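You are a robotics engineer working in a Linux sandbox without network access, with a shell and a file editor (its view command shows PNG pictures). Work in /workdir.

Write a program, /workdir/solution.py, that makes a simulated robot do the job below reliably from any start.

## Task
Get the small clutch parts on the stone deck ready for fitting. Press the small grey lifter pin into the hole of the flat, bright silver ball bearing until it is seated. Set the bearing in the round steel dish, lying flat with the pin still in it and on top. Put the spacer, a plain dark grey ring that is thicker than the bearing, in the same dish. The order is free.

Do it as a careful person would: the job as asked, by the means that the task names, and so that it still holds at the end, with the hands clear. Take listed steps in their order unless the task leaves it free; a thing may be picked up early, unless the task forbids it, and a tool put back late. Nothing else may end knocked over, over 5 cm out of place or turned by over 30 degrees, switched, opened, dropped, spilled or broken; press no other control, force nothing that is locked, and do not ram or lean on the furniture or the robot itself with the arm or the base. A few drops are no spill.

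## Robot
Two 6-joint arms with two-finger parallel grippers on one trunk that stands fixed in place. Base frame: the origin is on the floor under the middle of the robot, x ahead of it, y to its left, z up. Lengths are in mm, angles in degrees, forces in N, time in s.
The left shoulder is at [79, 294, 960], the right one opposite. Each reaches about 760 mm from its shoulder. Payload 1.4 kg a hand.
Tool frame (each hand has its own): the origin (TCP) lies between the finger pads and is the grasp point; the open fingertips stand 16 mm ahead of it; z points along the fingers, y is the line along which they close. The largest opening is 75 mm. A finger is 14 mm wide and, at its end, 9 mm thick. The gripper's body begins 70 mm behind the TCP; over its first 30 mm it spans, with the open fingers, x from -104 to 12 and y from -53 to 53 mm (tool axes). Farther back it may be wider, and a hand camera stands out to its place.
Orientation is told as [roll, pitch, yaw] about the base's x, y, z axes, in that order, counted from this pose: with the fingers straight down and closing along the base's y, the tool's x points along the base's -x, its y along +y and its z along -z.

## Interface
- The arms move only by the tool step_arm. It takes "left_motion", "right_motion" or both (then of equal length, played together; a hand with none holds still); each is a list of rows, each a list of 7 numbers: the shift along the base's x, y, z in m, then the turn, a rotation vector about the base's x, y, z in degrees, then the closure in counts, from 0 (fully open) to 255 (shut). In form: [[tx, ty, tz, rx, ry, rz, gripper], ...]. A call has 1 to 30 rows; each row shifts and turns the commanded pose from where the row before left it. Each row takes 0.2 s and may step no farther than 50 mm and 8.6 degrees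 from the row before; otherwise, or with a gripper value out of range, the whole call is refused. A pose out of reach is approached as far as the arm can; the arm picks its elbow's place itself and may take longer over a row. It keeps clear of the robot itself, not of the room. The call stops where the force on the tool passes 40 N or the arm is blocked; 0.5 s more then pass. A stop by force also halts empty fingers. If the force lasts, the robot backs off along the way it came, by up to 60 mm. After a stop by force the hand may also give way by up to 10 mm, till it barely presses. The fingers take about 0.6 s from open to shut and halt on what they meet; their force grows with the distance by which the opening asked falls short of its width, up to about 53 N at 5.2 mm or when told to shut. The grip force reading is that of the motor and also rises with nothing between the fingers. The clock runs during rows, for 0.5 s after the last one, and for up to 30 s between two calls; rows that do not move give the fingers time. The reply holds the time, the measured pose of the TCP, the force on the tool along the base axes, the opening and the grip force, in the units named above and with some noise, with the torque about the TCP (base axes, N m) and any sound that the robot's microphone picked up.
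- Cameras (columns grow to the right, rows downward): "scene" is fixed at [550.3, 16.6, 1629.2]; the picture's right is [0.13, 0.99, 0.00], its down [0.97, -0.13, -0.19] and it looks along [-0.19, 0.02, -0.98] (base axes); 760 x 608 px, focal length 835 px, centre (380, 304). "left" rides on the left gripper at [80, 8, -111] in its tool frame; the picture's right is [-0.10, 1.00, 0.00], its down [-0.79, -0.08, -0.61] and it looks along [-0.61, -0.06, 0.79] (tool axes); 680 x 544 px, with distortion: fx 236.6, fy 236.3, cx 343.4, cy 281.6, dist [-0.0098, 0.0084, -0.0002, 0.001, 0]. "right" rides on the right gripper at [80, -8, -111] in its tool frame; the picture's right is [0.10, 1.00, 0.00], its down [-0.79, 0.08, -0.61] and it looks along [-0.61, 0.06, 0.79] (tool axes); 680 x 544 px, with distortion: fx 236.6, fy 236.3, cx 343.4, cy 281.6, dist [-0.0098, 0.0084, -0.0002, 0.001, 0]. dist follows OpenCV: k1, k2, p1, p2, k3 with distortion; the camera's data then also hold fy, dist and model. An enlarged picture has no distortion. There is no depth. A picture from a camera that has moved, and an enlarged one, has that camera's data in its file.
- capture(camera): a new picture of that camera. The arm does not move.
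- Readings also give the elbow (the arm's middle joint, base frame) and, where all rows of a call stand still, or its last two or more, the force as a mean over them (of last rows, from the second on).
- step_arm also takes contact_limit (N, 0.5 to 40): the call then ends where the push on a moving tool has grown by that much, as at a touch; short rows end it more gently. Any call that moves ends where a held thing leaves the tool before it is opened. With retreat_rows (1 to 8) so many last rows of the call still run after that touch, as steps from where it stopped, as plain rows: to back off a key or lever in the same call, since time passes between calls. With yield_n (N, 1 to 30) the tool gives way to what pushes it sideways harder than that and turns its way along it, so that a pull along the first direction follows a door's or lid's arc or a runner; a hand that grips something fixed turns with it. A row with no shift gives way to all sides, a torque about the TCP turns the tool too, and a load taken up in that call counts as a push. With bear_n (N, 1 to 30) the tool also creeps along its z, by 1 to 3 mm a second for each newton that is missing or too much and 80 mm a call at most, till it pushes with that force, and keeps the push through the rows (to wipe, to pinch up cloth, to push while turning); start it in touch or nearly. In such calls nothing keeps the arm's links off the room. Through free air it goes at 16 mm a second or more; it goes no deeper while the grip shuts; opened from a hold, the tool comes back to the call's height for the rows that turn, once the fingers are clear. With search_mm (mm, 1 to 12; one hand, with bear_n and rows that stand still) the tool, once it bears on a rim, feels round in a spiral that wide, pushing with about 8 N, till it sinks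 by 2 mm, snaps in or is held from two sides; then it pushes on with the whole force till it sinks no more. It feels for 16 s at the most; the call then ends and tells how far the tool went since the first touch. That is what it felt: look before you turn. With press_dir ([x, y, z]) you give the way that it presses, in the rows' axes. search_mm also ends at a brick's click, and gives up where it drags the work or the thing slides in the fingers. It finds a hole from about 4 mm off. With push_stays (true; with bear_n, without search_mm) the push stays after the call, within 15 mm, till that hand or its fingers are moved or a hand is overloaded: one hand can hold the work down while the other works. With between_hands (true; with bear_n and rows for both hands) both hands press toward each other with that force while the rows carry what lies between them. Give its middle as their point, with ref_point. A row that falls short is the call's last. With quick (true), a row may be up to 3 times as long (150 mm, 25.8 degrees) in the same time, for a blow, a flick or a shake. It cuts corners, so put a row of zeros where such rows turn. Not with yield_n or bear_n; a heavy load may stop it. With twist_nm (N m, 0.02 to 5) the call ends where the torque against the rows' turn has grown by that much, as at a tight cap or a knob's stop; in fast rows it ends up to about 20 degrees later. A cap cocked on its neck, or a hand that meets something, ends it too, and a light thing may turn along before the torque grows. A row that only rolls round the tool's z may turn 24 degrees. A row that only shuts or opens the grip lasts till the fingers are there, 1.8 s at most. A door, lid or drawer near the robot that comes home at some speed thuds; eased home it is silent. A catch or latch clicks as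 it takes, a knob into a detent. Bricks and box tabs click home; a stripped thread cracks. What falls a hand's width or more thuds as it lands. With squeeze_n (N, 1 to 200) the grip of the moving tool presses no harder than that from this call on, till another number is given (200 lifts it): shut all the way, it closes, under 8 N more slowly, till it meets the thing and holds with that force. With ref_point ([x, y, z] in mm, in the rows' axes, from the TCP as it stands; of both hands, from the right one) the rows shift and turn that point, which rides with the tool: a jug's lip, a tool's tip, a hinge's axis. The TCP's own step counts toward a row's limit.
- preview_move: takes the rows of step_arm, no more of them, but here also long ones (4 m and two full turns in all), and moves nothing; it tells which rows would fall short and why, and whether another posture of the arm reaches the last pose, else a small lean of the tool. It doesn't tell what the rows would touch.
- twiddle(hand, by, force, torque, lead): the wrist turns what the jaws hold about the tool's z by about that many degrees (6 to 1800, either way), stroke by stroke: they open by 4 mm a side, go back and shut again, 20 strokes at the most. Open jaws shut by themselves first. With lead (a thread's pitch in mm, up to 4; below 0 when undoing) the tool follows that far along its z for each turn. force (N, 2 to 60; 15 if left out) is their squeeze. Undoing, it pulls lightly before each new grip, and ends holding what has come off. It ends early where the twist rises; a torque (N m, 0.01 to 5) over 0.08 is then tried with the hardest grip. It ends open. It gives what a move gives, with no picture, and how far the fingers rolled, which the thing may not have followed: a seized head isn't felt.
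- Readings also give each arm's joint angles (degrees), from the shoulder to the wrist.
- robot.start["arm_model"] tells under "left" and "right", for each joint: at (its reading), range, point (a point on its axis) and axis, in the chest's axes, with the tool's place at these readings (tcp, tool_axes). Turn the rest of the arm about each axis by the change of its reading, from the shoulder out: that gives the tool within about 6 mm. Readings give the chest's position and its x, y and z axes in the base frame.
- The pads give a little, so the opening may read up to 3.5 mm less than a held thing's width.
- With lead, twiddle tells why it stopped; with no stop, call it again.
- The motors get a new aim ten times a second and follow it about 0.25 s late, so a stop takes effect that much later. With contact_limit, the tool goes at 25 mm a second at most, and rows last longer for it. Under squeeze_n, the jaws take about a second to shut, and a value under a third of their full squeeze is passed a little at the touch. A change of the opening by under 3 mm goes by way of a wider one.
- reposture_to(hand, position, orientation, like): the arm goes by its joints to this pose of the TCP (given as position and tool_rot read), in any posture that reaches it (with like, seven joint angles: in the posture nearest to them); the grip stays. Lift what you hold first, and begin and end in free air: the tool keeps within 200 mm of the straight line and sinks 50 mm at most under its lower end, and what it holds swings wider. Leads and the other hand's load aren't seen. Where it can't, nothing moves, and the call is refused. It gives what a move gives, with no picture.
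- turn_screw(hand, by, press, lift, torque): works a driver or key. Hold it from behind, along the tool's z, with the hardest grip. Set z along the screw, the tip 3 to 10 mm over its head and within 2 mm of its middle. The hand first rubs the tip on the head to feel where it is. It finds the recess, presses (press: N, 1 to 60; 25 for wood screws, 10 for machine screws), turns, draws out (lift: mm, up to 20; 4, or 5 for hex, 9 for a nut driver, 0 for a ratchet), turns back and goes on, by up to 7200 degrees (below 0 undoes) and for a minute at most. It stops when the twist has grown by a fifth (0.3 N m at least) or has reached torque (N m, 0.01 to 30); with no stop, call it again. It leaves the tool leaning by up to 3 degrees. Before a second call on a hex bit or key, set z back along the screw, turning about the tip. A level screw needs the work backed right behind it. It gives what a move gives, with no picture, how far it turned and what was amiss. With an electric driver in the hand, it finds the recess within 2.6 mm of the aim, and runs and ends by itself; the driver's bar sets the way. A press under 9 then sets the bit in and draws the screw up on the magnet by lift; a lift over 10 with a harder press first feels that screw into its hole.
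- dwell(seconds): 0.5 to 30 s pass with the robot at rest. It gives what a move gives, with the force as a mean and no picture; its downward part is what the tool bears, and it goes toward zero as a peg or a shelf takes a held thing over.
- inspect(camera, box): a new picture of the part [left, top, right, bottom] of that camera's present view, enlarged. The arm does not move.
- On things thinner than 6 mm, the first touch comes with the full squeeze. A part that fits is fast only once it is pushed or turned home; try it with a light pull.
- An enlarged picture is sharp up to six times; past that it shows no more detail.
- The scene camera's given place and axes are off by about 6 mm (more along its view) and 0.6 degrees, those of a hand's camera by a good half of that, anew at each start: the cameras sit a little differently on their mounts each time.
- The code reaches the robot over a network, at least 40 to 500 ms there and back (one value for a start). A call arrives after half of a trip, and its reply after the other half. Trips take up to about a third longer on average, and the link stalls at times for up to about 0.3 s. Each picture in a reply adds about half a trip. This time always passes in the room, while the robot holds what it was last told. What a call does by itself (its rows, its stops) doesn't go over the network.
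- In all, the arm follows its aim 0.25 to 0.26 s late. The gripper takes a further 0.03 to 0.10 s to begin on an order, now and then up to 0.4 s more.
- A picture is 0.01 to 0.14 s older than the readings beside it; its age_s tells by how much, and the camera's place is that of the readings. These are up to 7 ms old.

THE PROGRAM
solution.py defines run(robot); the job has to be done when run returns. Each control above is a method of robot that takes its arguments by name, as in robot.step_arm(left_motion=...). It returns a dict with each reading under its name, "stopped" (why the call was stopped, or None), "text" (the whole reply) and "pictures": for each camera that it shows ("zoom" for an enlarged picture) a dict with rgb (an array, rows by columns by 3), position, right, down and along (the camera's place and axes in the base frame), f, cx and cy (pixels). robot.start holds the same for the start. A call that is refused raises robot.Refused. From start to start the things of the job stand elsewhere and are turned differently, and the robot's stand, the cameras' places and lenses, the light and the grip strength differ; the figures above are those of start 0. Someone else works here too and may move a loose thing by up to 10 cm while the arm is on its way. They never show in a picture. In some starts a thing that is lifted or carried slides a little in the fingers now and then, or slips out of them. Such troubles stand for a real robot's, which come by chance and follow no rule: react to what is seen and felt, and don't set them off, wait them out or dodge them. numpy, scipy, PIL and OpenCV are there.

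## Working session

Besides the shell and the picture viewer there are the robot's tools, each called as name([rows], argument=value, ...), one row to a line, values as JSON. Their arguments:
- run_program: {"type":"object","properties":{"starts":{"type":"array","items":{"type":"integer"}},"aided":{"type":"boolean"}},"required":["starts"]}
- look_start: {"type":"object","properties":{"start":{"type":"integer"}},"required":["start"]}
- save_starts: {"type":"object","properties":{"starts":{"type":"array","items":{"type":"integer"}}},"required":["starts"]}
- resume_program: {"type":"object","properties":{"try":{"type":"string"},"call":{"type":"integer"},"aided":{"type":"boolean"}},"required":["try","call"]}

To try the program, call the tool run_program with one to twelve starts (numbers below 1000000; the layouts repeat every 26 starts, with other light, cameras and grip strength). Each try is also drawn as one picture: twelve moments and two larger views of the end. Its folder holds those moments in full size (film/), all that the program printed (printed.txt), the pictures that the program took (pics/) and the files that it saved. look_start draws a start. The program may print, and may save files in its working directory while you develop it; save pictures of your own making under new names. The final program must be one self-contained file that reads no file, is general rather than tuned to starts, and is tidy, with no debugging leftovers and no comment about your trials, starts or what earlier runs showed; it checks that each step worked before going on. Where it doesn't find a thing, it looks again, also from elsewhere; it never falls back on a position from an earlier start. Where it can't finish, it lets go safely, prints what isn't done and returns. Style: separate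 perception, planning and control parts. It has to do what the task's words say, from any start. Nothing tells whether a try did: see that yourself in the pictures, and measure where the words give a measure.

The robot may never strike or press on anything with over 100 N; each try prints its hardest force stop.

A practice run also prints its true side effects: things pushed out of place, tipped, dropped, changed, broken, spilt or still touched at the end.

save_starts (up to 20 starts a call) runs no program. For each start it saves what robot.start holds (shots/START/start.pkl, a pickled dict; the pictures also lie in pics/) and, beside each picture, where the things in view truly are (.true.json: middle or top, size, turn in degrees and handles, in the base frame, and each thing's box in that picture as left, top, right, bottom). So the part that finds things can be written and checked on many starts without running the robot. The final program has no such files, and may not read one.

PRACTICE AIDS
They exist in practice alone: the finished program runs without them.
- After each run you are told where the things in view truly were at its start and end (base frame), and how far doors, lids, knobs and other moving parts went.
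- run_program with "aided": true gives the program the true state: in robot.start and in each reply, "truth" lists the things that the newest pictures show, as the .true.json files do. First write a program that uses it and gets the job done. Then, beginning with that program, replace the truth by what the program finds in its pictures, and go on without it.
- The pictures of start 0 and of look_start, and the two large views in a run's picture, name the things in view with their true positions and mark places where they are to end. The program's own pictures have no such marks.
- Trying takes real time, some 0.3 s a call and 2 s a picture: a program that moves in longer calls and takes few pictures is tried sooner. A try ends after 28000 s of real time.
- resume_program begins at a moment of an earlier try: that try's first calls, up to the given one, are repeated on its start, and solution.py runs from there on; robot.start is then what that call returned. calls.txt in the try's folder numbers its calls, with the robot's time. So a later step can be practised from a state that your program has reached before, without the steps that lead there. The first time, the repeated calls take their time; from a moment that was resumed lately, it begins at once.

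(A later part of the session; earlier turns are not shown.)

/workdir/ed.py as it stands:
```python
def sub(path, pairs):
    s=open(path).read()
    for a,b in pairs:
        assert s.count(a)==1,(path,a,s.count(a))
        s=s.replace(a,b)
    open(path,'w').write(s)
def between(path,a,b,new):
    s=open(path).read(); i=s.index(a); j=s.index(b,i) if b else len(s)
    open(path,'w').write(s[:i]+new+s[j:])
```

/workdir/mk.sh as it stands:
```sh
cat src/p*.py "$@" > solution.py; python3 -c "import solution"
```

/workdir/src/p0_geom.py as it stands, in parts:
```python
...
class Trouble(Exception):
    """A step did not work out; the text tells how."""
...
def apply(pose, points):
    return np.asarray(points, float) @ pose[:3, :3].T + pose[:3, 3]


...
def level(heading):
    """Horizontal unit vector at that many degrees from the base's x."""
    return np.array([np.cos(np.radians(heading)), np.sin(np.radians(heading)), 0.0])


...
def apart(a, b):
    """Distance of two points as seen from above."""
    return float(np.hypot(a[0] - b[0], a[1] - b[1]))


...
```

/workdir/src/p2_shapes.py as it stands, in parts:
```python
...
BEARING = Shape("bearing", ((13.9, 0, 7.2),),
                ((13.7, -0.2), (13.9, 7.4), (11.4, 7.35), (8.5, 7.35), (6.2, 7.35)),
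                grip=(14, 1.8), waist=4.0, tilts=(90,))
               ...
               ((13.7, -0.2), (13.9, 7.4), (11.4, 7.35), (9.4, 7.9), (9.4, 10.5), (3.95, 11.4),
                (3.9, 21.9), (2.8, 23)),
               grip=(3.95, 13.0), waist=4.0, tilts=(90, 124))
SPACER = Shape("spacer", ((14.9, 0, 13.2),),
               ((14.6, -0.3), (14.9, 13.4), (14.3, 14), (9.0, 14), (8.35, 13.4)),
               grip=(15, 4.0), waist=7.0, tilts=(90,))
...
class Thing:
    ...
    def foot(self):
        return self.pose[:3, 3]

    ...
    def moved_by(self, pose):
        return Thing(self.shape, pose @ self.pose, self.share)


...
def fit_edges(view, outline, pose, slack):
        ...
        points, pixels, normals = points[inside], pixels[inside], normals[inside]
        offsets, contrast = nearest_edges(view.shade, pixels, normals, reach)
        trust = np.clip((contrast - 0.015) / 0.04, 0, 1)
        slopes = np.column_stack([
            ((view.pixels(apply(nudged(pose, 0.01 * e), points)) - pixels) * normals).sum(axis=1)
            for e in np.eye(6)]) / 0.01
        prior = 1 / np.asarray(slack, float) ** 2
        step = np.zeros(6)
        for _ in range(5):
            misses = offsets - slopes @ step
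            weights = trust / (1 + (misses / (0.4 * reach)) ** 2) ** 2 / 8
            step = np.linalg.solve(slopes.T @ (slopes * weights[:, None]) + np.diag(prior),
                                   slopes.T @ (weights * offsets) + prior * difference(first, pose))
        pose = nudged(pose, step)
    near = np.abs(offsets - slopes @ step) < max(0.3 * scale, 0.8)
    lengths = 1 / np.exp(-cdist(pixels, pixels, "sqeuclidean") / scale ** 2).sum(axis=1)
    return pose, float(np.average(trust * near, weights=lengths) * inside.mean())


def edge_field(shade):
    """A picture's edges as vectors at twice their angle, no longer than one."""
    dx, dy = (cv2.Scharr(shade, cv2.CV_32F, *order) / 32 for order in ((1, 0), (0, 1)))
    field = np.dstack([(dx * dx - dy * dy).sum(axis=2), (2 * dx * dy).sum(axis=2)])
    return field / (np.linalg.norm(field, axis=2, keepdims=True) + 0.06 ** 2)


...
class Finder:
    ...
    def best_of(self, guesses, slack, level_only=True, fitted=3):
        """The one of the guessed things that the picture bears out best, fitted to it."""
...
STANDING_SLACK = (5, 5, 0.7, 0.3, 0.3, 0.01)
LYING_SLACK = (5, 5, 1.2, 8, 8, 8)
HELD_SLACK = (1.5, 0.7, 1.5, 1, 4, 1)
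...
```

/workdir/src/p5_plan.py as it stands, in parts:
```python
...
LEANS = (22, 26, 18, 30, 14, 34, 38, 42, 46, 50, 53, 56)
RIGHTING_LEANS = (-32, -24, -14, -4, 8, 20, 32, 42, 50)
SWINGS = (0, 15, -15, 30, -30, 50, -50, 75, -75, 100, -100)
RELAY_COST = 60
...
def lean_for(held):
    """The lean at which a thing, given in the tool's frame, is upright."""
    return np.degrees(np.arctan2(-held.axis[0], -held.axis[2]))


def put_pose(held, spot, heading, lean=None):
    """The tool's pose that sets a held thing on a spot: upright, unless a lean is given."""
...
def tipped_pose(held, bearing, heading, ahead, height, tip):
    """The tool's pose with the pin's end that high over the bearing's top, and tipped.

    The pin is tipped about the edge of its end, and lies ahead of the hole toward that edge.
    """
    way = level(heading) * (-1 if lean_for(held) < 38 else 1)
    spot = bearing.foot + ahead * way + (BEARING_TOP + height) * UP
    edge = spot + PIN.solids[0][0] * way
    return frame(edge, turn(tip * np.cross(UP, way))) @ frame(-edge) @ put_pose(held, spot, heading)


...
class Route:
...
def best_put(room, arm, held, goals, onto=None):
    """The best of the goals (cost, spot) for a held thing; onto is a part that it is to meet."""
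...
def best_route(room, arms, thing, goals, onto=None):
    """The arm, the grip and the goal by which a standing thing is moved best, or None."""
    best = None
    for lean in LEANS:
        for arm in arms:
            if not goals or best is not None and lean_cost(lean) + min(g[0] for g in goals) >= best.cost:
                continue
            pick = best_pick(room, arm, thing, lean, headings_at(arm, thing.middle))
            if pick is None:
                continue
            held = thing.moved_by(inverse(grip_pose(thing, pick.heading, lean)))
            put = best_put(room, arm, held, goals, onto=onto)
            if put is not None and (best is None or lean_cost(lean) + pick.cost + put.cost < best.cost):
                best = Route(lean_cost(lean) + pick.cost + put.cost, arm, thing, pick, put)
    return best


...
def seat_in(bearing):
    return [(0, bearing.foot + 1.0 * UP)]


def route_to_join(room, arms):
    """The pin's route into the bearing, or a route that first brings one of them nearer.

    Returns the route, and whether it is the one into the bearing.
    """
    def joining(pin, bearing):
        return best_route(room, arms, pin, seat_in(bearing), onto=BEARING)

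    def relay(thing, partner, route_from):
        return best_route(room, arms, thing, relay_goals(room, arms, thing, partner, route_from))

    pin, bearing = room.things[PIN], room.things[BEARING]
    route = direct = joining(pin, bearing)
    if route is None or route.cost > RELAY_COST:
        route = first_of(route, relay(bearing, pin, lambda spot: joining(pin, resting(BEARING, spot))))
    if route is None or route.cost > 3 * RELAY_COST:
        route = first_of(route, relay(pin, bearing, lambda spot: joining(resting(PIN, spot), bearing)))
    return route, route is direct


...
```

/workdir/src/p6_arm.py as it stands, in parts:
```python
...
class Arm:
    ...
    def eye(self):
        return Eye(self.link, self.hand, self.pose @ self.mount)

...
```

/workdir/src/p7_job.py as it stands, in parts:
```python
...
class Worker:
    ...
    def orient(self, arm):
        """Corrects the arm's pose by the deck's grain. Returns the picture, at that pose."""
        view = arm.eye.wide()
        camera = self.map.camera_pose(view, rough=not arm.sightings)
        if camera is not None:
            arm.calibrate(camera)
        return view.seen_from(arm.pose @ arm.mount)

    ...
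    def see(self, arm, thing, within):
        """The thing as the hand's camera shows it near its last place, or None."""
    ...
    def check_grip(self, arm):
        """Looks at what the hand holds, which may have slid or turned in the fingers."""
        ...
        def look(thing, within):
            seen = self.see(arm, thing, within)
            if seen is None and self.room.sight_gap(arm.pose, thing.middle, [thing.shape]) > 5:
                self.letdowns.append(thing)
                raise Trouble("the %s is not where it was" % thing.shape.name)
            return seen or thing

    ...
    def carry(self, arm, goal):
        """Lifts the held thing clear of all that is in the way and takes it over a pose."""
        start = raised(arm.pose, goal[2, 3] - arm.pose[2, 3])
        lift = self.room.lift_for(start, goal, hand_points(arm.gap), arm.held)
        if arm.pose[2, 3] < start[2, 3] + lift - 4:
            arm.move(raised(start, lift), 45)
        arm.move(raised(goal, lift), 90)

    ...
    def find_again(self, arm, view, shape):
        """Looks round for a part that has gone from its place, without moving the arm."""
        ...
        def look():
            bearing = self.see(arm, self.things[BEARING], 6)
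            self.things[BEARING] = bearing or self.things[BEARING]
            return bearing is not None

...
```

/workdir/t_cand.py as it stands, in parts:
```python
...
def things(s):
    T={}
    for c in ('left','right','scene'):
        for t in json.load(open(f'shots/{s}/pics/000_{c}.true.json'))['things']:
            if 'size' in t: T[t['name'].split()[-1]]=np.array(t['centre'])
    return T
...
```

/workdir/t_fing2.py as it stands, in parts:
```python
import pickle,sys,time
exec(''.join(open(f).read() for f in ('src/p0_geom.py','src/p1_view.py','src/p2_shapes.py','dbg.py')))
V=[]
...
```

```bash
cd /workdir && cat src/p7_job.py
```

```text
# ======================================================================================
# Control: looking, taking, pressing and putting down
# ======================================================================================

class Worker:
    """Both arms and the cameras, with what has been seen on the deck."""

    LOOKOUTS = ((520, 90, 22), (480, 200, 8), (520, 290, 22), (500, 120, 12))    # x, aside, lean

    def __init__(self, robot):
        self.link = Link(robot)
        self.arms = [Arm(self.link, "left"), Arm(self.link, "right")]
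        self.scene = Eye(self.link, "scene")
        self.map = None
        self.room = None
        self.things = {}
        self.letdowns = []    # sightings that a closer look did not bear out

    # ---- getting about

    @staticmethod
    def drawn_in(arm, heading):
        """A pose near the shoulder, high over everything on the deck."""
        return frame(on_deck(arm.chain.foot + 280 * level(heading), 230), hand_axes(heading, 18))

    def parked(self, arm):
        return self.drawn_in(arm, 10 * np.sign(arm.chain.foot[1]))

    def park(self, arm):
        """Takes the hand up and aside, out of the scene camera's way."""
        parked = self.parked(arm)
        if arm.miss(parked) < 40:
            return
        height = arm.pose[2, 3] - DECK
        if height < 75:
            arm.move(raised(arm.pose, 90 - height), 70)
        if height < 190:
            arm.move(self.drawn_in(arm, arm.heading_to(arm.pose[:3, 3])), 170)
        arm.move(parked, 190)

    def reach_out(self, arm, goal):
        """Brings an empty hand to a pose over the deck, straight out from the shoulder."""
        for other in self.arms:
            if other is not arm:
                self.park(other)
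        if arm.pose[2, 3] < DECK + 190:
            self.park(arm)
        arm.move(self.drawn_in(arm, arm.heading_to(goal[:3, 3])), 190)
        arm.move(raised(goal, 30), 150)
        arm.move(goal, 50)

    # ---- looking

    def orient(self, arm):
        """Corrects the arm's pose by the deck's grain. Returns the picture, at that pose."""
        view = arm.eye.wide()
        camera = self.map.camera_pose(view, rough=not arm.sightings)
        if camera is not None:
            arm.calibrate(camera)
        return view.seen_from(arm.pose @ arm.mount)

    def go_to_lookout(self, arm, x, aside, lean):
        point = on_deck((x, aside * np.sign(arm.chain.foot[1])), 120)
        self.reach_out(arm, tips_at(point, arm.heading_to(point), lean))

    def get_ready(self, arm):
        """Finds out how a hand and its camera truly stand."""
        for lookout, gap in zip(self.LOOKOUTS, (50, 40, 60, 45)):
            arm.open_to(gap)
            self.go_to_lookout(arm, *lookout)
            if arm.calibrate_mount():
                self.orient(arm)
            if arm.sightings:
                return
        raise Trouble("the %s hand's camera does not recognise the fingers and the deck" % arm.hand)

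    def gather(self, eye, view, found, near=None):
        """Adds the missing parts that a camera shows to those found: the plain cases first."""
        def is_new(place):
            return all(apart(place, thing.middle) > 13 for shape, thing in found.items() if shape in PARTS)

        def merit(thing):
            letdowns = sum(other.shape is thing.shape and apart(other.middle, thing.middle) < 8
                           for other in self.letdowns)
            return thing.share - 0.08 * (letdowns + (not thing.stands))

        places = [place for place in blobs_in(view, found.get(DISH), 14)
                  if place[0] > self.map.front - 45 and (near is None or apart(place, near) < 135)]
        doubtful = []
        for place in places[:10]:
            if missing_in(found) and is_new(place):
                close_up = eye.close_up(place + 6 * UP, 75)
                thing = recognise(close_up, place, PARTS, fallen=False)
                if merit(thing) > SURE + 0.1 and thing.shape in missing_in(found):
                    found[thing.shape] = thing
                else:
                    doubtful.append((thing, close_up, place))
        for thing, close_up, place in sorted(doubtful, key=lambda case: -merit(case[0])):
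            if missing_in(found) and is_new(place):
                if self.room is not None and self.room.is_open(place):
                    thing = max(thing, recognise(close_up, place, missing_in(found), fallen=True), key=merit)
                needed = SURE - (0.17 if in_dish(place, found.get(DISH)) else 0.08)
                if merit(thing) > needed and thing.shape in missing_in(found):
                    found[thing.shape] = thing

    def survey(self):
        """Finds the dish and all parts: from above, and with the hand cameras if need be."""
        def take_in(eye, view):
            dish = found.get(DISH) or find_dish(view)
            if dish is not None:
                found[DISH] = dish
            self.gather(eye, view, found)

        def view_from_above():
            for arm in self.arms:
                self.park(arm)
            return self.scene.wide()

        found, scene = {}, view_from_above()
        self.map = DeckMap(scene, np.inf if self.map is None else self.map.front)
        for arm in self.arms:
            if not arm.sightings:
                self.get_ready(arm)
        if any(arm.miss(self.parked(arm)) > 40 for arm in self.arms):
            scene = view_from_above()
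        take_in(self.scene, scene)
        for lookout in self.LOOKOUTS[:3]:
            for arm in reversed(self.arms):
                if DISH not in found or missing_in(found):
                    arm.open_to(arm.FULL_GAP)
                    self.go_to_lookout(arm, *lookout)
                    view = self.orient(arm)
                    take_in(arm.eye, view)
        self.things = found
        if DISH not in found or missing_in(found):
            raise Trouble("the %s is not to be found" % (missing_in(found) or [DISH])[0].name)
        self.room = Room(scene, found, self.map.front)

    def see(self, arm, thing, within):
        """The thing as the hand's camera shows it near its last place, or None."""
        finder = Finder(arm.eye.close_up(thing.middle, 50 + 2 * within), thing.middle, within)
        if thing.stands:
            seen = finder.best_of([thing], STANDING_SLACK)
        else:
            place = surface_at(thing.middle, self.things[DISH])
            seen = finder.best_of([thing] + [resting(thing.shape, place, tilt, heading_of(thing.axis) + a)
                                             for tilt in thing.shape.tilts for a in (-12, 0, 12)], LYING_SLACK)
        return seen if seen.share > SURE - 0.07 else None

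    def check_grip(self, arm):
        """Looks at what the hand holds, which may have slid or turned in the fingers."""
        held = arm.held
        if arm.gap < 3:
            raise Trouble("the %s has slipped out of the fingers" % held.shape.name)
        view = arm.eye.close_up(apply(arm.pose, held.middle), 65).seen_from(arm.mount)
        finder = Finder(view, held.middle, 10)
        seen = finder.best_of([held], HELD_SLACK, level_only=False)
        if seen.share < SURE + 0.1:
            turned = [held.moved_by(frame([0, 0, 10], turn([0, angle, 0])) @ frame([0, 0, -10]))
                      for angle in range(-40, 41, 8)]
            seen = finder.best_of(turned, (5, 1, 5, 2, 6, 2), level_only=False)
        if seen.share > SURE - 0.1:
            arm.held = seen

    # ---- handling

    def take(self, route):
        """Grips a thing, correcting the hand by sight on the way down where the view is free."""
        def look(thing, within):
            seen = self.see(arm, thing, within)
            if seen is None and self.room.sight_gap(arm.pose, thing.middle, [thing.shape]) > 5:
                self.letdowns.append(thing)
                raise Trouble("the %s is not where it was" % thing.shape.name)
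            return seen or thing

        def grip(thing):
            return grip_pose(thing, route.pick.heading, route.pick.lean)

        arm, thing = route.arm, route.thing
        width = width_of(thing)
        arm.open_to(width + 17)
        self.reach_out(arm, raised(grip(thing), 55))
        self.orient(arm)
        thing = look(thing, 10)
        arm.settle(raised(grip(thing), 18), 2.0)
        self.orient(arm)
        thing = look(thing, 5)
        for _ in range(4):
            arm.settle(grip(thing), 1.3)
            thing = look(thing, 5)
            if arm.miss(grip(thing)) < 1.8:
                break
        held = thing.moved_by(inverse(arm.pose))
        arm.shut()
        if not (0.7 * width - 2 < arm.gap < width + 2 if thing.stands else arm.gap > 4):
            raise Trouble("the fingers did not close on the %s as they should" % thing.shape.name)
        arm.held = held.moved_by(frame([0, -held.middle[1], 0]))
        del self.things[thing.shape]
        self.check_grip(arm)

    def carry(self, arm, goal):
        """Lifts the held thing clear of all that is in the way and takes it over a pose."""
        start = raised(arm.pose, goal[2, 3] - arm.pose[2, 3])
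        lift = self.room.lift_for(start, goal, hand_points(arm.gap), arm.held)
        if arm.pose[2, 3] < start[2, 3] + lift - 4:
            arm.move(raised(start, lift), 45)
        arm.move(raised(goal, lift), 90)

    def lower(self, arm, put):
        """Sets the held thing down on the spot under it, lets go and lifts the hand."""
        self.check_grip(arm)
        goal = put_pose(arm.held, put.spot, put.heading, put.lean)
        arm.settle(raised(goal, 9), 2.5)
        for depth in (1.0, 2.5, 4.0):
            arm.follow([(raised(goal, -depth), 0)], 12)
            if arm.pose[2, 3] < goal[2, 3] + 1.0:
                break
        if arm.pose[2, 3] > goal[2, 3] + 6:
            raise Trouble("the %s does not come down on its place" % arm.held.shape.name)
        arm.held = None
        arm.open_to(arm.gap + 16)
        arm.move(raised(arm.pose, 60), 45)

    def put_down(self, arm, put):
        self.carry(arm, put_pose(arm.held, put.spot, put.heading, put.lean))
        self.orient(arm)
        self.lower(arm, put)

    def deliver(self, arm):
        """Puts the held thing in the dish, or on the deck for another grip to take it there."""
        for _ in range(3):
            put = best_put(self.room, arm, arm.held, self.room.dish_spots(arm.held.shape))
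            if put is None or put.cost > RELAY_COST:
                relays = relays_to_dish(self.room, self.arms, arm.held.moved_by(arm.pose))
                relay = best_put(self.room, arm, arm.held, relays)
                if relay is not None and (put is None or relay.cost < put.cost):
                    return self.put_down(arm, relay)
            if put is None:
                raise Trouble("there is no place in reach for the %s" % arm.held.shape.name)
            self.carry(arm, put_pose(arm.held, put.spot, put.heading))
            dish = find_dish(self.orient(arm)) or find_dish(self.scene.wide())
            if dish is None:
                raise Trouble("the dish is not where it was")
            if apart(dish.foot, self.things[DISH].foot) < 6:
                return self.lower(arm, put)
            shift = frame(dish.foot - self.things[DISH].foot)
            self.things.update({shape: thing.moved_by(shift) for shape, thing in self.things.items()
                                if in_dish(thing.middle, self.things[DISH])})
        raise Trouble("the dish does not stay in its place")

    def bring_pin_over_bearing(self, arm):
        """Carries the pin over the bearing, also if that has been moved. Returns the heading."""
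        for _ in range(4):
            bearing = self.things[BEARING]
            put = best_put(self.room, arm, arm.held, seat_in(bearing), onto=BEARING)
            if put is None or not bearing.stands:
                raise Trouble("the pin cannot be brought over the bearing in this grip")
            self.carry(arm, put_pose(arm.held, put.spot, put.heading))
            view = self.orient(arm)
            seen = self.see(arm, bearing, 8)
            if seen is not None:
                self.things[BEARING] = seen
                return put.heading
            self.find_again(arm, view, BEARING)
        raise Trouble("the bearing does not stay in its place")

    def find_again(self, arm, view, shape):
        """Looks round for a part that has gone from its place, without moving the arm."""
        found = {other: thing for other, thing in self.things.items() if other is not shape}
        found[arm.held.shape] = arm.held.moved_by(arm.pose)
        near = self.things[shape].foot
        self.gather(self.scene, self.scene.wide(), found, near)
        self.gather(arm.eye, view, found, near)
        if shape not in found:
            raise Trouble("the %s is not where it was" % shape.name)
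        self.things[shape] = found[shape]

    def work_in(self, arm, heading):
        """Slides the tipped pin over the hole until its low edge catches, and rights it.

        Tells whether the pin then stands in the mouth of the hole.
        """
        def pose(ahead, height, tip):
            return tipped_pose(arm.held, self.things[BEARING], heading, ahead, height, tip)

        def look():
            bearing = self.see(arm, self.things[BEARING], 6)
            self.things[BEARING] = bearing or self.things[BEARING]
            return bearing is not None

        self.check_grip(arm)
        if abs(lean_for(arm.held) - 28) > 28:
            raise Trouble("the pin has turned in the fingers")
        for _ in range(3):
            arm.settle(pose(-4, 6, 9), 1.5, 3)
            if not look():
                return False
            if apart(pose(-4, 6, 9)[:3, 3], arm.pose[:3, 3]) < 1.8:
                break
        arm.follow([(pose(-4, -1, 9), 0), (pose(-4, -1, 9), 3), (pose(4, -2, 9), 3),
                    (pose(3, -2, 3), 3.5), (pose(1, -2, 0), 4)], 10)
        return not look() or apart(apply(arm.pose, arm.held.foot), self.things[BEARING].foot) < 2

    def press_home(self, arm):
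        """Presses the held pin down, harder each time, until it snaps into its seat."""
        for force in (8, 12, 17, 24):
            if not self.link.heard_snap:
                arm.follow([(raised(arm.pose, -2), force), (raised(arm.pose, -3), force)], 10)

    def lifts_bearing(self, arm):
        """Lifts the pin, and tells whether the bearing comes along."""
        arm.follow([(arm.pose, 0), (raised(arm.pose, 20), 0)], 25)
        view = arm.eye.close_up(apply(arm.pose, arm.held.foot), 75)
        left = Finder(view, self.things[BEARING].middle, 6).best_of([self.things[BEARING]], STANDING_SLACK)
        fitted = Thing(FITTED, arm.held.pose @ frame(-UP))
        fitted = Finder(view.seen_from(arm.mount), fitted.middle, 8).best_of([fitted], HELD_SLACK, False)
        if fitted.share < left.share:
            return False
        arm.held = fitted
        del self.things[BEARING]
        return True

    def fit_pin(self, arm):
        """Presses the held pin into the bearing, which then hangs on it."""
        for _ in range(8):
            heading = self.bring_pin_over_bearing(arm)
            if self.work_in(arm, heading):
                self.press_home(arm)
            if self.lifts_bearing(arm):
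                if not self.link.heard_snap:
                    under = surface_at(apply(arm.pose, arm.held.foot), self.things[DISH])
                    arm.move(raised(put_pose(arm.held, under, heading), 3), 15)
                    self.press_home(arm)
                return
        raise Trouble("the pin does not go into the bearing")

    def set_aside(self, arm):
        """Puts the held thing on the deck close by, upright if the hand can."""
        held = arm.held.moved_by(arm.pose)
        put = None
        if held.stands:
            spots = self.room.deck_spots(held.shape, lambda spots: (
                np.linalg.norm(spots - on_deck(held.middle), axis=1)
                + np.maximum(np.linalg.norm(spots - on_deck(arm.chain.foot), axis=1) - 530, 0)), 8)
            put = best_put(self.room, arm, arm.held, list(enumerate(spots)))
        put = put or best_release(arm, arm.held, releases_near(self.room, arm, held))
        if put is None:
            raise Trouble("there is no place in reach for the %s" % held.shape.name)
        self.put_down(arm, put)

    def let_go(self):
        """Sets down whatever is still held, and opens the hands."""
        for arm in self.arms:
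            try:
                if arm.held is not None and arm.gap > 3:
                    self.set_aside(arm)
            finally:
                arm.held = None
                if arm.closure == 255:
                    arm.open_to(arm.gap + 16)

    def withdraw(self):
        """Ends with empty hands, clear of everything."""
        for step in [self.let_go] + [partial(self.park, arm) for arm in self.arms]:
            try:
                step()
            except Trouble as trouble:
                print("Trouble: %s." % trouble)


# ======================================================================================
# The job
# ======================================================================================

ROUNDS = 20
TROUBLES_IN_A_ROW = 5


def is_placed(thing, dish):
    """Whether a part is as it is to end: the spacer anyhow, the bearing flat with its pin on top."""
    return (thing is not None and in_dish(thing.middle, dish)
            and (thing.shape is SPACER or thing.shape is FITTED and thing.stands))


def still_to_do(worker):
    """What the last survey showed to be undone."""
    things, undone = worker.things, []
    if not is_placed(things.get(SPACER), things.get(DISH)):
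        undone.append("the spacer is not seen in the dish")
    if not worker.link.heard_snap:
        undone.append("the pin has not snapped into the bearing")
    if not is_placed(things.get(FITTED), things.get(DISH)):
        undone.append("the bearing is not seen lying flat in the dish with the pin on top")
    return undone


def take_by(worker, route, thing):
    if route is None:
        raise Trouble("the %s is out of reach" % thing.shape.name)
    worker.take(route)


def stand_up(worker, thing):
    route = route_to_right(worker.room, worker.arms, thing)
    take_by(worker, route, thing)
    worker.set_aside(route.arm)


def move_to_dish(worker, thing):
    route = route_to_dish(worker.room, worker.arms, thing)
    take_by(worker, route, thing)
    if thing.shape is FITTED:
        worker.press_home(route.arm)
    worker.deliver(route.arm)


def join_pin_and_bearing(worker):
    route, direct = route_to_join(worker.room, worker.arms)
    take_by(worker, route, worker.things[PIN])
    if direct:
        worker.fit_pin(route.arm)
        worker.deliver(route.arm)
    else:
        worker.put_down(route.arm, route.put)


def next_step(worker):
    """Does the next thing that the last survey calls for. Tells whether there was one."""
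    things = worker.things
    left = [things[shape] for shape in PARTS if shape in things and not is_placed(things[shape], things[DISH])]
    fallen = [thing for thing in left if not thing.stands]
    if fallen:
        stand_up(worker, fallen[0])
    elif left and left[0].shape in (SPACER, FITTED):
        move_to_dish(worker, left[0])
    elif left:
        join_pin_and_bearing(worker)
    return bool(left)


def run(robot):
    worker = Worker(robot)
    troubles = []
    for rounds_left in range(ROUNDS, -1, -1):
        try:
            worker.let_go()
            worker.survey()
            if rounds_left == 0 or not next_step(worker):
                break
            troubles.clear()
        except Trouble as trouble:
            print("Trouble: %s." % trouble)
            troubles.append(trouble)
            if len(troubles) == TROUBLES_IN_A_ROW:
                break
    worker.withdraw()
    undone = still_to_do(worker)
    print("Not done: %s." % "; ".join(undone) if undone
          else "Done: the bearing with its pin, and the spacer, are in the dish.")
```

```bash
cd /workdir && ls runs | tail -14 && cut -c1-200 runs/022_start72/trace.txt | grep -v "miss \[" | head -120
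```

```text
021_start63
021_start64
022_start56
022_start59
022_start60
022_start61
022_start62
022_start64
022_start65
022_start66
022_start67
022_start68
022_start69
022_start72
   0.0 survey 
   8.4       open_to left 50 gap 50.4 at [334.6 349.3 950.3] corner z 213.4
  17.0    calibrate_mount left -> True 
  17.0       fix [-5.6  3.  -1.3 -0.3 -1.5 -1.4] z 216 front 464
  22.8       open_to right 50 gap 50.1 at [ 335.8 -349.7  950.7] corner z 213.8
  38.0    calibrate_mount right -> True 
  38.0       fix [-4.7 -0.4 -1.3  1.8  1.4 -1.1] z 208 front 464
  47.7    find_dish  -> <dish [626. 116. 720.] t0 s0.58> 
  47.7    recognise [ 679.4 -133.3  720. ] -> <bearing [ 678.8 -131.6  719.9] t0 s0.92> #0
  47.7    recognise [ 584.  -176.1  720. ] -> <pin [ 585.  -176.5  720. ] t0 s0.88> #1
  47.7    recognise [632.7   1.8 720. ] -> <spacer [638.7  -0.7 720.1] t0 s0.86> #2
  47.7 take R(c128 right <spacer [638.7  -0.7 720.1] t0 s0.86> [c0 [638.7  -0.7 720.1] h27 l50] [c52 [605.2 104.  734. ] h37 lNone])
  80.9       open_to right 47 gap 46.9 at [ 335.2 -349.1  947.5] corner z 210.6
  90.8       fix [-0.1 -1.1 -0.9 -0.6  0.1  0.3] z 84 front 464
  90.8    see right <spacer [638.7  -0.7 720.1] t0 s0.86> 10 -> <spacer [638.8  -0.5 720. ] t0 s0.94> #3
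 100.4       fix [ 0.6 -0.7 -0.2 -0.  -0.1 -0.2] z 45 front 464
 100.4    see right <spacer [638.8  -0.5 720. ] t0 s0.94> 5 -> <spacer [639.   -0.5 719.8] t0 s0.86> #4
 110.9    see right <spacer [639.   -0.5 719.8] t0 s0.86> 5 -> <spacer [645.    2.3 720.1] t0 s0.84> #5
 113.7    see right <spacer [645.    2.3 720.1] t0 s0.84> 5 -> <spacer [640.   1. 720.] t0 s0.82> #6
 124.8    see right <spacer [640.   1. 720.] t0 s0.82> 5 -> <spacer [644.8   4.1 720.1] t0 s0.82> #7
 131.8    see right <spacer [644.8   4.1 720.1] t0 s0.82> 5 -> <spacer [639.7   2.  720.1] t0 s0.86> #8
 135.1       shut right gap 27.8 moved [0.1 0.  0. ] corner z 3.3
 135.1       held spacer d [ 0.2  0.2  0.7 -0.1 -0.1  0.1] lean 49.6 s0.91
 135.1 deliver right
 142.4       fix [ 1.5 -2.2 -1.1 -0.1  0.2  0.1] z 86 front 464
 142.4    find_dish  -> <dish [629. 115. 720.] t0 s0.31> 
 142.4    lower [c47 [605.2 104.  734. ] h37 lNone]
 142.4       held spacer d [-0.3 -0.1  0.5 -0.  -0.1  0.1] lean 49.6 s0.85
 155.5       open_to right 44 gap 43.8 at [600.2  99.8 752.9] corner z 17.7
 158.6 survey 
 166.4    find_dish  -> <dish [629. 115. 720.] t0 s0.58> 
 166.4    recognise [ 679.4 -133.3  720. ] -> <bearing [ 678.8 -131.6  719.9] t0 s0.92> #11
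 166.4    recognise [595.1 101.3 734. ] -> <spacer [601.5 101.3 734.1] t0 s0.82> #12
 166.4    recognise [ 584.  -176.1  720. ] -> <pin [ 585.  -176.5  720. ] t0 s0.87> #13
 166.4 take R(c50 right <pin [ 585.  -176.5  720. ] t0 s0.87> [c0 [ 585.  -176.5  720. ] h13 l42] [c6 [ 678.8 -131.6  720.9] h15 lNone])
 173.5       open_to right 25 gap 25.1 at [ 334.8 -348.5  948.7] corner z 211.8
 181.9       fix [-0.9  1.8  1.9  0.5 -0.3 -0.1] z 112 front 464
 181.9    see right <pin [ 585.  -176.5  720. ] t0 s0.87> 10 -> <pin [ 584.9 -176.5  720.2] t0 s0.91> #14
 187.6       fix [-0.1  2.   0.1 -0.  -0.   0.2] z 72 front 464
 187.6    see right <pin [ 584.9 -176.5  720.2] t0 s0.91> 5 -> <pin [ 585.  -176.4  720. ] t0 s0.88> #15
 193.7    see right <pin [ 585.  -176.4  720. ] t0 s0.88> 5 -> <pin [ 585.2 -176.6  719.9] t0 s0.94> #16
 197.0       shut right gap 6.9 moved [ 0.7 -0.1  0.2] corner z 12.1
 197.0       held pin d [ 0.4 -0.2 -0.1  0.4 -0.6 -0.3] lean 41.2 s0.92
 197.0 fit_pin right
 202.9       fix [ 0.4 -2.6 -0.3 -0.   0.1 -0.2] z 82 front 464
 202.9    see right <bearing [ 678.8 -131.6  719.9] t0 s0.92> 8 -> <bearing [ 679.1 -131.8  719.9] t0 s0.99> #18
 202.9       held pin d [ 0.  -0.1 -0.2  0.2 -0.5 -0.2] lean 40.8 s0.91
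Trouble: a pose is out of the right arm's reach.
 202.9 set_aside right
 202.9 put_down right [c0 [ 590. -160.  720.] h15 lNone]
 208.4       fix [-0.6  1.7 -0.6 -0.   0.   0.3] z 79 front 464
 208.4    lower [c0 [ 590. -160.  720.] h15 lNone]
 208.4       held pin d [ 0.1  0.   0.2  0.   0.9 -0. ] lean 41.7 s0.89
 217.2       open_to right 23 gap 22.5 at [ 584.7 -160.9  748.7] corner z 12.7
 220.2 survey 
 226.3    find_dish  -> <dish [629. 115. 720.] t0 s0.58> 
 226.3    recognise [ 679.4 -133.3  720. ] -> <bearing [ 678.8 -131.6  719.9] t0 s0.92> #21
 226.3    recognise [595.1 101.3 734. ] -> <spacer [601.5 101.3 734.1] t0 s0.81> #22
 226.3    recognise [ 591.  -155.2  720. ] -> <pin [ 591.4 -159.3  720. ] t0 s0.87> #23
 226.3 take R(c51 right <pin [ 591.4 -159.3  720. ] t0 s0.87> [c0 [ 591.4 -159.3  720. ] h15 l42] [c7 [ 678.8 -131.6  720.9] h15 lNone])
 234.3       open_to right 25 gap 25.6 at [ 335.6 -349.6  948. ] corner z 211.1
 242.8       fix [ 0.2 -1.3  0.8  0.1 -0.1 -0.2] z 111 front 464
 242.8    see right <pin [ 591.4 -159.3  720. ] t0 s0.87> 10 -> <pin [ 591.3 -159.4  720.3] t0 s0.91> #24
 248.7       fix [ 0.5 -0.5 -0.  -0.   0.  -0.1] z 73 front 464
 248.7    see right <pin [ 591.3 -159.4  720.3] t0 s0.91> 5 -> <pin [ 591.3 -159.4  720.1] t0 s0.84> #25
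 253.2    see right <pin [ 591.3 -159.4  720.1] t0 s0.84> 5 -> <pin [ 591.9 -159.5  720.2] t0 s0.92> #26
 256.5       shut right gap 6.5 moved [ 0.5 -0.4  0. ] corner z 12.0
 256.5       held pin d [ 0.3 -0.1 -0.1  0.  -0.3 -0. ] lean 41.7 s0.91
 256.5 fit_pin right
 262.0       fix [ 0.2  0.   0.3 -0.   0.  -0. ] z 81 front 464
 262.0    see right <bearing [ 678.8 -131.6  719.9] t0 s0.92> 8 -> <bearing [ 679.1 -131.8  719.9] t0 s0.98> #28
 262.0       held pin d [ 0.  -0.1 -0.1  0.1 -0.1 -0.1] lean 41.6 s0.90
Trouble: a pose is out of the right arm's reach.
 262.0 set_aside right
 262.0 put_down right [c1 [ 580. -170.  720.] h14 lNone]
 268.2       fix [-0.9  2.1 -1.1  0.   0.   0.3] z 76 front 464
 268.2    lower [c1 [ 580. -170.  720.] h14 lNone]
 268.2       held pin d [ 0.  -0.  -0.2  0.2 -0.4 -0.2] lean 41.2 s0.91
 279.2       open_to right 22 gap 22.5 at [ 575.8 -171.   746.9] corner z 10.8
 282.3 survey 
 288.4    find_dish  -> <dish [629. 115. 720.] t0 s0.58> 
 288.4    recognise [ 679.4 -133.3  720. ] -> <bearing [ 678.8 -131.6  719.9] t0 s0.92> #31
 288.4    recognise [595.1 101.3 734. ] -> <spacer [601.5 101.3 734.1] t0 s0.82> #32
 288.4    recognise [ 582.  -168.1  720. ] -> <pin [ 582.3 -169.6  720. ] t0 s0.89> #33
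 288.4 take R(c52 right <pin [ 582.3 -169.6  720. ] t0 s0.89> [c0 [ 582.3 -169.6  720. ] h14 l42] [c8 [ 678.8 -131.6  720.9] h15 lNone])
 296.9       open_to right 25 gap 25.2 at [ 334.7 -349.   949. ] corner z 212.1
 305.4       fix [ 0.3 -2.   0.7  0.1 -0.1 -0.3] z 112 front 464
 305.4    see right <pin [ 582.3 -169.6  720. ] t0 s0.89> 10 -> <pin [ 582.3 -169.8  720.2] t0 s0.92> #34
 311.7       fix [ 0.3 -0.3  0.1 -0.1  0.   0. ] z 72 front 464
 311.7    see right <pin [ 582.3 -169.8  720.2] t0 s0.92> 5 -> <pin [ 582.4 -169.7  720.1] t0 s0.85> #35
 320.8    see right <pin [ 582.4 -169.7  720.1] t0 s0.85> 5 -> <pin [ 582.8 -169.6  720.2] t0 s0.93> #36
 324.1       shut right gap 6.7 moved [-0.4  0.  -0.2] corner z 12.0
 324.1       held pin d [-0.9 -0.3  0.3  0.2 -0.9 -0.1] lean 41.4 s0.93
 324.1 fit_pin right
 329.6       fix [-0.1  0.5 -0.3 -0.   0.1  0. ] z 81 front 464
 329.6    see right <bearing [ 678.8 -131.6  719.9] t0 s0.92> 8 -> <bearing [ 679.2 -131.8  719.8] t0 s0.99> #38
 329.6       held pin d [ 0.3  0.1 -0.2  0.3  0.5 -0.2] lean 42.0 s0.93
Trouble: a pose is out of the right arm's reach.
 329.6 set_aside right
 329.6 put_down right [c1 [ 570. -150.  720.] h16 lNone]
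 335.6       fix [-0.2 -0.3 -0.3 -0.  -0.  -0.1] z 74 front 464
 335.6    lower [c1 [ 570. -150.  720.] h16 lNone]
 335.6       held pin d [ 0.1 -0.1 -0.2  0.1 -0.  -0.1] lean 41.9 s0.92
 348.8       open_to right 23 gap 22.3 at [ 566.3 -151.2  744.9] corner z 8.9
 351.8 survey 
 357.8    find_dish  -> <dish [629. 115. 720.] t0 s0.58> 
 357.8    recognise [ 679.4 -133.3  720. ] -> <bearing [ 678.8 -131.6  719.9] t0 s0.92> #41
 357.8    recognise [595.1 101.3 734. ] -> <spacer [601.5 101.3 734.1] t0 s0.82> #42
 357.8    recognise [ 571.1 -147.2  720. ] -> <pin [ 573.2 -148.4  720. ] t0 s0.90> #43
 357.8 take R(c51 right <pin [ 573.2 -148.4  720. ] t0 s0.90> [c0 [ 573.2 -148.4  720. ] h16 l42] [c7 [ 678.8 -131.6  720.9] h15 lNone])
 365.8       open_to right 25 gap 24.7 at [ 333.5 -347.8  946.8] corner z 209.9
 373.9       fix [ 0.   0.3  0.3  0.1 -0.1  0.1] z 112 front 464
 373.9    see right <pin [ 573.2 -148.4  720. ] t0 s0.90> 10 -> <pin [ 574.2 -148.   720.8] t0 s0.89> #44
 380.2       fix [-0.1  0.1  0.2 -0.  -0.   0.1] z 73 front 464
 380.2    see right <pin [ 574.2 -148.   720.8] t0 s0.89> 5 -> <pin [ 573.1 -148.3  720.1] t0 s0.87> #45
 387.3    see right <pin [ 573.1 -148.3  720.1] t0 s0.87> 5 -> <pin [ 573.5 -149.2  720.2] t0 s0.94> #46
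 390.6       shut right gap 6.4 moved [-0.2  0.4 -0.2] corner z 12.5
 390.6       held pin d [-0.6  0.   0.  -0.1 -1.4  0.1] lean 40.7 s0.91
 390.6 fit_pin right
 396.2       fix [-0.7  2.3 -0.6 -0.   0.1  0.1] z 83 front 464
```

```bash
cd /workdir && cat t_plan.py t_see.py t_lab4.py t_lab.py t_log.py; cat exp5.py
```

```text
import pickle,json,glob,time,sys
from solution import *
np.set_printoptions(precision=0,suppress=True)
class L: pass
def world(s):
    start=pickle.load(open(f'shots/{s}/start.pkl','rb')); l=L(); l.start=start
    arms=[Arm(l,'left'),Arm(l,'right')]
    T={t['name']:t['centre'] for f in glob.glob(f'shots/{s}/pics/*.true.json') for t in json.load(open(f))['things']}
    from logs import load
    lg=load(glob.glob(f'runs/0[12][90]_start{s+26}')[0]) if glob.glob(f'runs/0[12][90]_start{s+26}') else []
    if not lg: return None
    _,scene,T=lg[0]; dish=find_dish(scene); off=dish.foot-on_deck(T['steel parts dish'])
    for a in arms: a.anchor=frame(off)
    things={DISH:dish}
    for sh,n in ((SPACER,'spacer ring'),(BEARING,'clutch release bearing'),(PIN,'clutch lifter pin')): things[sh]=resting(sh,on_deck(T[n])+off)
    return Room(scene,things,T['clutch lifter pin'][0]-110+off[0]),arms
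def sr(r): return 'None' if r is None else f"c{r.cost:.0f} {r.arm.hand[0]} {r.thing.shape.name[:4]} pick(c{r.pick.cost:.0f} l{r.pick.lean} sw{(r.pick.heading-r.arm.heading_to(r.pick.spot)+180)%360-180:.0f}) put(c{r.put.cost:.0f} {r.put.spot[:]} sw{r.put.heading-r.arm.heading_to(r.put.spot):.0f} l{r.put.lean})"
if __name__=='__main__':
  if sys.argv[1]=='a':
    for s in range(24):
        w=world(s)
        if w is None: continue
        room,arms=w; t=time.time(); a=route_to_dish(room,arms,room.things[SPACER]); b,d=route_to_join(room,arms); print(s,sr(a),'|',sr(b),d,f'{time.time()-t:.0f}s')
  else:
    for s,sh,tilt in ((10,PIN,62),(0,PIN,90),(8,PIN,117),(2,SPACER,90),(3,FITTED,124)):
        room,arms=world(s); at=room.things[BEARING if sh is FITTED else sh].foot
        if sh is FITTED: del room.things[BEARING],room.things[PIN]
        for h in (0,60,110,180,270):
            th=room.things[sh]=resting(sh,at,tilt,h); t=time.time(); r=route_to_right(room,arms,th); print(s,sh.name[:5],tilt,h,sr(r),f'{time.time()-t:.0f}s')
from logs import *
np.set_printoptions(precision=1,suppress=True,linewidth=170)
SH={s.name:s for s in PARTS}
for run,idx in (('022_start72',range(3,9)),('022_start56',(4,6,7,8,9,10)),('022_start62',(20,21,25,26))):
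    L=load('runs/'+run); first=None
    for i in idx:
        tag,v,e=L[i]
        if tag!='see': continue
        if first is None or run[-2:]=='62': first=Thing(SH[e[0]],e[1])
        o=[Finder(v,first.middle,8).best_of([first],sl,lv) for sl,lv in ((STANDING_SLACK,True),((3,3,2,.3,.3,.01),False),((3,3,2,.7,.7,.01),False))]
        print(run,i,'cam z %.0f'%(v.eye[2]-720),e[3] and e[3][0][:3,3],*[f'{t.foot} {t.share:.2f}' for t in o])
from t_lab import *
import time,sys
cv2.setNumThreads(1)
S=(PIN,BEARING,SPACER,FITTED); rows=[]
if sys.argv[1]=='a':
  for run,kind,k,v,p,lab,scene,dish in data():
    t=recognise(v,p,S,False); rows.append((run,kind,lab,t.shape.name,round(t.tilt),round(float(t.share),2)))
  print('wrong',[r[:6] for r in rows if r[2]!='-' and (r[2]!=r[3] or r[4]>10)])
  print('true low',sorted(r[5] for r in rows if r[2]==r[3])[:14]); print('clutter',sorted([r[5],r[3],r[4]] for r in rows if r[2]=='-')[-8:])
else:
  for run,kind,k,v,p,lab,scene,dish in data():
    if lab=='-' and int(run)%2==0: t=recognise(v,p,S,True); rows.append((round(float(t.share),2),t.shape.name,round(t.tilt),run))
  print(sorted(rows)[-8:])
from logs import *
exec(open('dbg.py').read())
NAMES={'clutch release bearing':'bearing','spacer ring':'spacer','clutch lifter pin':'pin'}
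def data():
    for run in sorted(glob.glob('runs/019_*')+glob.glob('runs/020_*')):
        L=load(run)
        if not L: continue
        _,scene,truth=L[0]; dish=find_dish(scene); off=dish.foot-on_deck(truth['steel parts dish']); k=0
        for t,v,e in L:
            if t=='zoom':
                lab=[NAMES[n] for n in NAMES if n in truth and apart(on_deck(truth[n])+off,e)<18]
                yield run[-2:],'scene',k,v,e,(lab or ['-'])[0],scene,dish; k+=1
            if t=='handzoom': yield run[-2:],'hand',0,v,e[0],NAMES[e[1]],scene,dish
if __name__=='__main__':
    import time
    rows=[]
    for run,kind,k,v,p,lab,scene,dish in data():
        t0=time.time()
        f=Finder(v,p+6*UP,16)
        r={s.name:f.best_of([resting(s,p)],STANDING_SLACK) for s in (PIN,BEARING,SPACER,FITTED)}
        rows.append((run,kind,k,lab,[round(x.share,2) for x in r.values()],round(v.scale_at(p),1),p[:2].round().tolist(),time.time()-t0))
    pickle.dump(rows,open('rows.pkl','wb'))
    for kind in ('scene','hand'):
      for lab in ('pin','bearing','spacer','-'):
        S=np.array([r[4] for r in rows if r[1]==kind and r[3]==lab])
        if len(S): print(kind,lab,len(S),'\n  min',S.min(0),'med',np.median(S,0),'max',S.max(0))
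    print([ (r[0],r[2],r[3]) for r in rows if r[1]=='scene' and r[3]!='-' and r[2]>2])
    print(np.mean([r[-1] for r in rows]))
from logs import *
import sys
exec(open('dbg.py').read())
SH={s.name:s for s in PARTS}
ims=[]
for spec in sys.argv[1:]:
    run,idx=spec.split(':'); L=load(glob.glob('runs/%s_start%s'%tuple(run.split('.')))[0])
    for i in map(int,idx.split(',')):
        tag,v,e=L[i]; lab=f'{run} #{i} {tag}'
        if tag=='see': s=SH[e[0]]; pose=e[3][0] if e[3] else e[1]; lab+=' %.2f'%e[3][1] if e[3] else ' None'
        elif tag=='held': s=SH[e[0]]; pose=e[1]; lab+=' %.2f'%e[2]
        elif tag=='recognise': s=SH[e[1][0]]; pose=e[1][1]; lab+=' %.2f'%e[1][2]
        else:
            im=cv2.resize(v.rgb.astype(np.uint8),(340,340)); cv2.putText(im,lab,(3,13),0,0.42,(255,255,0),1); ims.append(im); continue
        ims.append(draw(v,lambda p:s.outline(apply(inverse(p),v.eye)),pose,340,lab,span=62*v.scale_at(pose[:3,3])))
sheet(ims,min(len(ims),5))


def _run(robot):
    w=Worker(robot); w.get_ready()
    for arm in w.arms: w.park(arm)
    r=robot.capture(camera='scene'); truth={t['name']:t['centre'] for t in r['truth']}
    scene=View(r['pictures']['scene']); keep('scene',scene,truth); w.map.update(scene)
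    dish=find_dish(scene)
    for place in blobs_in(scene,dish,7): keep('zoom',w.scene.close_up(place+6*UP,75),place)
    left,right=w.arms
    for arm,point in ((right,(520,-90)),(right,(520,-290)),(left,(520,110))):
        point=on_deck(point,120); arm.open_to(75)
        w.reach_out(arm,tips_at(point,arm.heading_to(point),22)); v=w.orient(arm); keep('hand',v,arm.hand)
        off=dish.foot-on_deck(truth['steel parts dish'])
        for n in ('clutch release bearing','spacer ring','clutch lifter pin'):
            if n in truth and point[1]>-200:
                p=on_deck(truth[n])+off
                if v.shows(v.pixels(p),10): keep('handzoom',arm.eye.close_up(p+6*UP,75),(p,n))
```

```bash
cd /workdir && cp -r src old/src_022 && cat > fix5.py <<'EOF'
from ed import *
sub('src/p5_plan.py',[
('''    The pin is tipped about the edge of its end, and lies ahead of the hole toward that edge.
    """
    way = level(heading) * (-1 if lean_for(held) < 38 else 1)
''','''    The pin is tipped about the near edge of its end, and lies ahead of the hole toward that edge.
    """
    way = -level(heading)
'''),
('''RIGHTING_LEANS =''','''JOINING_LEAN = 42    # the most with which the pin can still be tipped
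RIGHTING_LEANS ='''),
('''    for lean in LEANS:
        for arm in arms:
''','''    for lean in LEANS if onto is None else LEANS[:LEANS.index(JOINING_LEAN) + 1]:
        for arm in arms:
'''),
('''def route_to_join(room, arms):
    """The pin's route into the bearing, or a route that first brings one of them nearer.

    Returns the route, and whether it is the one into the bearing.
    """
''','''def route_to_join(room, arms, setbacks):
    """The pin's route into the bearing, or a route that first brings one of them nearer.

    After setbacks an awkward direct route counts for more. Returns the route, and whether
    it is the one into the bearing.
    """
'''),
('''    route = direct = joining(pin, bearing)
    if route is None or route.cost > RELAY_COST:
''','''    route = direct = joining(pin, bearing)
    if direct is not None:
        direct.cost *= 1 + setbacks
    if route is None or route.cost > RELAY_COST:
'''),
])
sub('src/p2_shapes.py',[
('''((13.7, -0.2), (13.9, 7.4), (11.4, 7.35), (8.5, 7.35), (6.2, 7.35)),''',
 '''((13.7, -0.2), (13.9, 7.4), (11.4, 7.35), (8.5, 7.35), (6.2, 7.35),
                 (11.4, 0), (8.5, 0), (6.2, 0)),'''),
('''(3.9, 21.9), (2.8, 23)),''','''(3.9, 21.9), (2.8, 23), (11.4, 0), (8.5, 0), (6.2, 0)),'''),
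('''(9.0, 14), (8.35, 13.4)),''','''(9.0, 14), (8.35, 13.4), (9.0, 0)),'''),
])
sub('src/p7_job.py',[
('''            seen = finder.best_of([thing], STANDING_SLACK)
        else:
''','''            grazing = finder.view.eye[2] < thing.foot[2] + 45
            seen = finder.best_of([thing], GRAZING_SLACK if grazing else STANDING_SLACK, not grazing)
        else:
'''),
('''        self.check_grip(arm)
        goal = put_pose(arm.held, put.spot, put.heading, put.lean)
        arm.settle''','''        lean = lean_for(arm.held) if put.lean is None else put.lean
        self.check_grip(arm)
        goal = put_pose(arm.held, put.spot, put.heading, lean)
        if put.lean is None and not arm.held.moved_by(goal).stands:
            raise Trouble("the %s has turned in the fingers" % arm.held.shape.name)
        arm.settle'''),
('''        for _ in range(4):
            bearing = self.things[BEARING]
            put = best_put(self.room, arm, arm.held, seat_in(bearing), onto=BEARING)
            if put is None or not bearing.stands:
                raise Trouble("the pin cannot be brought over the bearing in this grip")
            self.carry(arm, put_pose(arm.held, put.spot, put.heading))
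            view = self.orient(arm)
            seen = self.see(arm, bearing, 8)
            if seen is not None:
                self.things[BEARING] = seen
                return put.heading
            self.find_again(arm, view, BEARING)
        raise Trouble("the bearing does not stay in its place")
''','''        for _ in range(5):
            bearing, lean = self.things[BEARING], lean_for(arm.held)
            put = best_put(self.room, arm, arm.held, seat_in(bearing), onto=BEARING)
            if put is None or not bearing.stands or not 0 < lean < JOINING_LEAN + 5:
                raise Trouble("the pin cannot be brought over the bearing in this grip")
            self.carry(arm, put_pose(arm.held, put.spot, put.heading))
            view = self.orient(arm)
            self.check_grip(arm)
            seen = self.see(arm, bearing, 8)
            if seen is None:
                self.find_again(arm, view, BEARING)
                continue
            self.things[BEARING] = seen
            if abs(lean_for(arm.held) - lean) < 4:
                return put.heading
        raise Trouble("the bearing and the pin do not stay in their places")
'''),
('''        self.check_grip(arm)
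        if abs(lean_for(arm.held) - 28) > 28:
            raise Trouble("the pin has turned in the fingers")
        for _ in range(3):
''','''        for _ in range(3):
'''),
('''        return not look() or apart(apply(arm.pose, arm.held.foot), self.things[BEARING].foot) < 2
''','''        if not look():
            return True
        end, hole = apply(arm.pose, arm.held.foot), self.things[BEARING].foot
        return apart(end, hole) < 2 or apart(end, hole) < 4.5 and end[2] - hole[2] < 5.5
'''),
('''def join_pin_and_bearing(worker):
    route, direct = route_to_join(worker.room, worker.arms)
''','''def join_pin_and_bearing(worker, setbacks):
    route, direct = route_to_join(worker.room, worker.arms, setbacks)
'''),
('''def next_step(worker):''','''def next_step(worker, setbacks):'''),
('''        join_pin_and_bearing(worker)
''','''        join_pin_and_bearing(worker, setbacks)
'''),
('''not next_step(worker):''','''not next_step(worker, len(troubles)):'''),
])
sub('src/p2_shapes.py',[('''LYING_SLACK =''','''GRAZING_SLACK = (3, 3, 2, 0.3, 0.3, 0.01)
LYING_SLACK =''')])
EOF
python3 fix5.py && sh mk.sh && grep -h "work_in" runs/022_*/trace.txt | cut -c1-150; export OMP_NUM_THREADS=1 OPENBLAS_NUM_THREADS=1; python3 t_lab4.py a
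```

```text
 186.1    work_in right 19.4 -> True off [ 0.9 -0.   4.4]
 199.7    work_in right 40.0 -> True off [1.7 0.1 4.4]
 169.8    work_in right 27.0 -> True off [ 0.6 -0.   4. ]
 175.0    work_in right -13.2 -> False off [5.1 0.5 3.1]
 181.9    work_in right 15.2 -> False off [-0.4 -3.9  6.6]
 204.4    work_in right 15.7 -> True off [ 0.9 -0.1  4. ]
 174.4    work_in right 35.9 -> True off [ 0.9 -0.   4.7]
 177.2    work_in right 36.3 -> False off [2.6 0.2 2.1]
 233.1    work_in right 37.2 -> True off [0.4 0.  2. ]
 154.8    work_in right 17.7 -> False off [2.2 0.4 4. ]
 152.5    work_in right 19.7 -> True off [ 0.6 -0.1  3.1]
 148.9    work_in right 32.3 -> True off [-5.4  0.1  3.1]
wrong []
true low [0.0, 0.15, 0.58, 0.59, 0.59, 0.6, 0.63, 0.64, 0.65, 0.65, 0.65, 0.67, 0.67, 0.68]
clutter [[0.34, 'pin', 0], [0.34, 'spacer', 0], [0.34, 'spacer', 0], [0.35, 'pin', 0], [0.35, 'pin', 0], [0.36, 'bearing', 0], [0.36, 'pin', 0], [0.38, 'pin', 0]]
```

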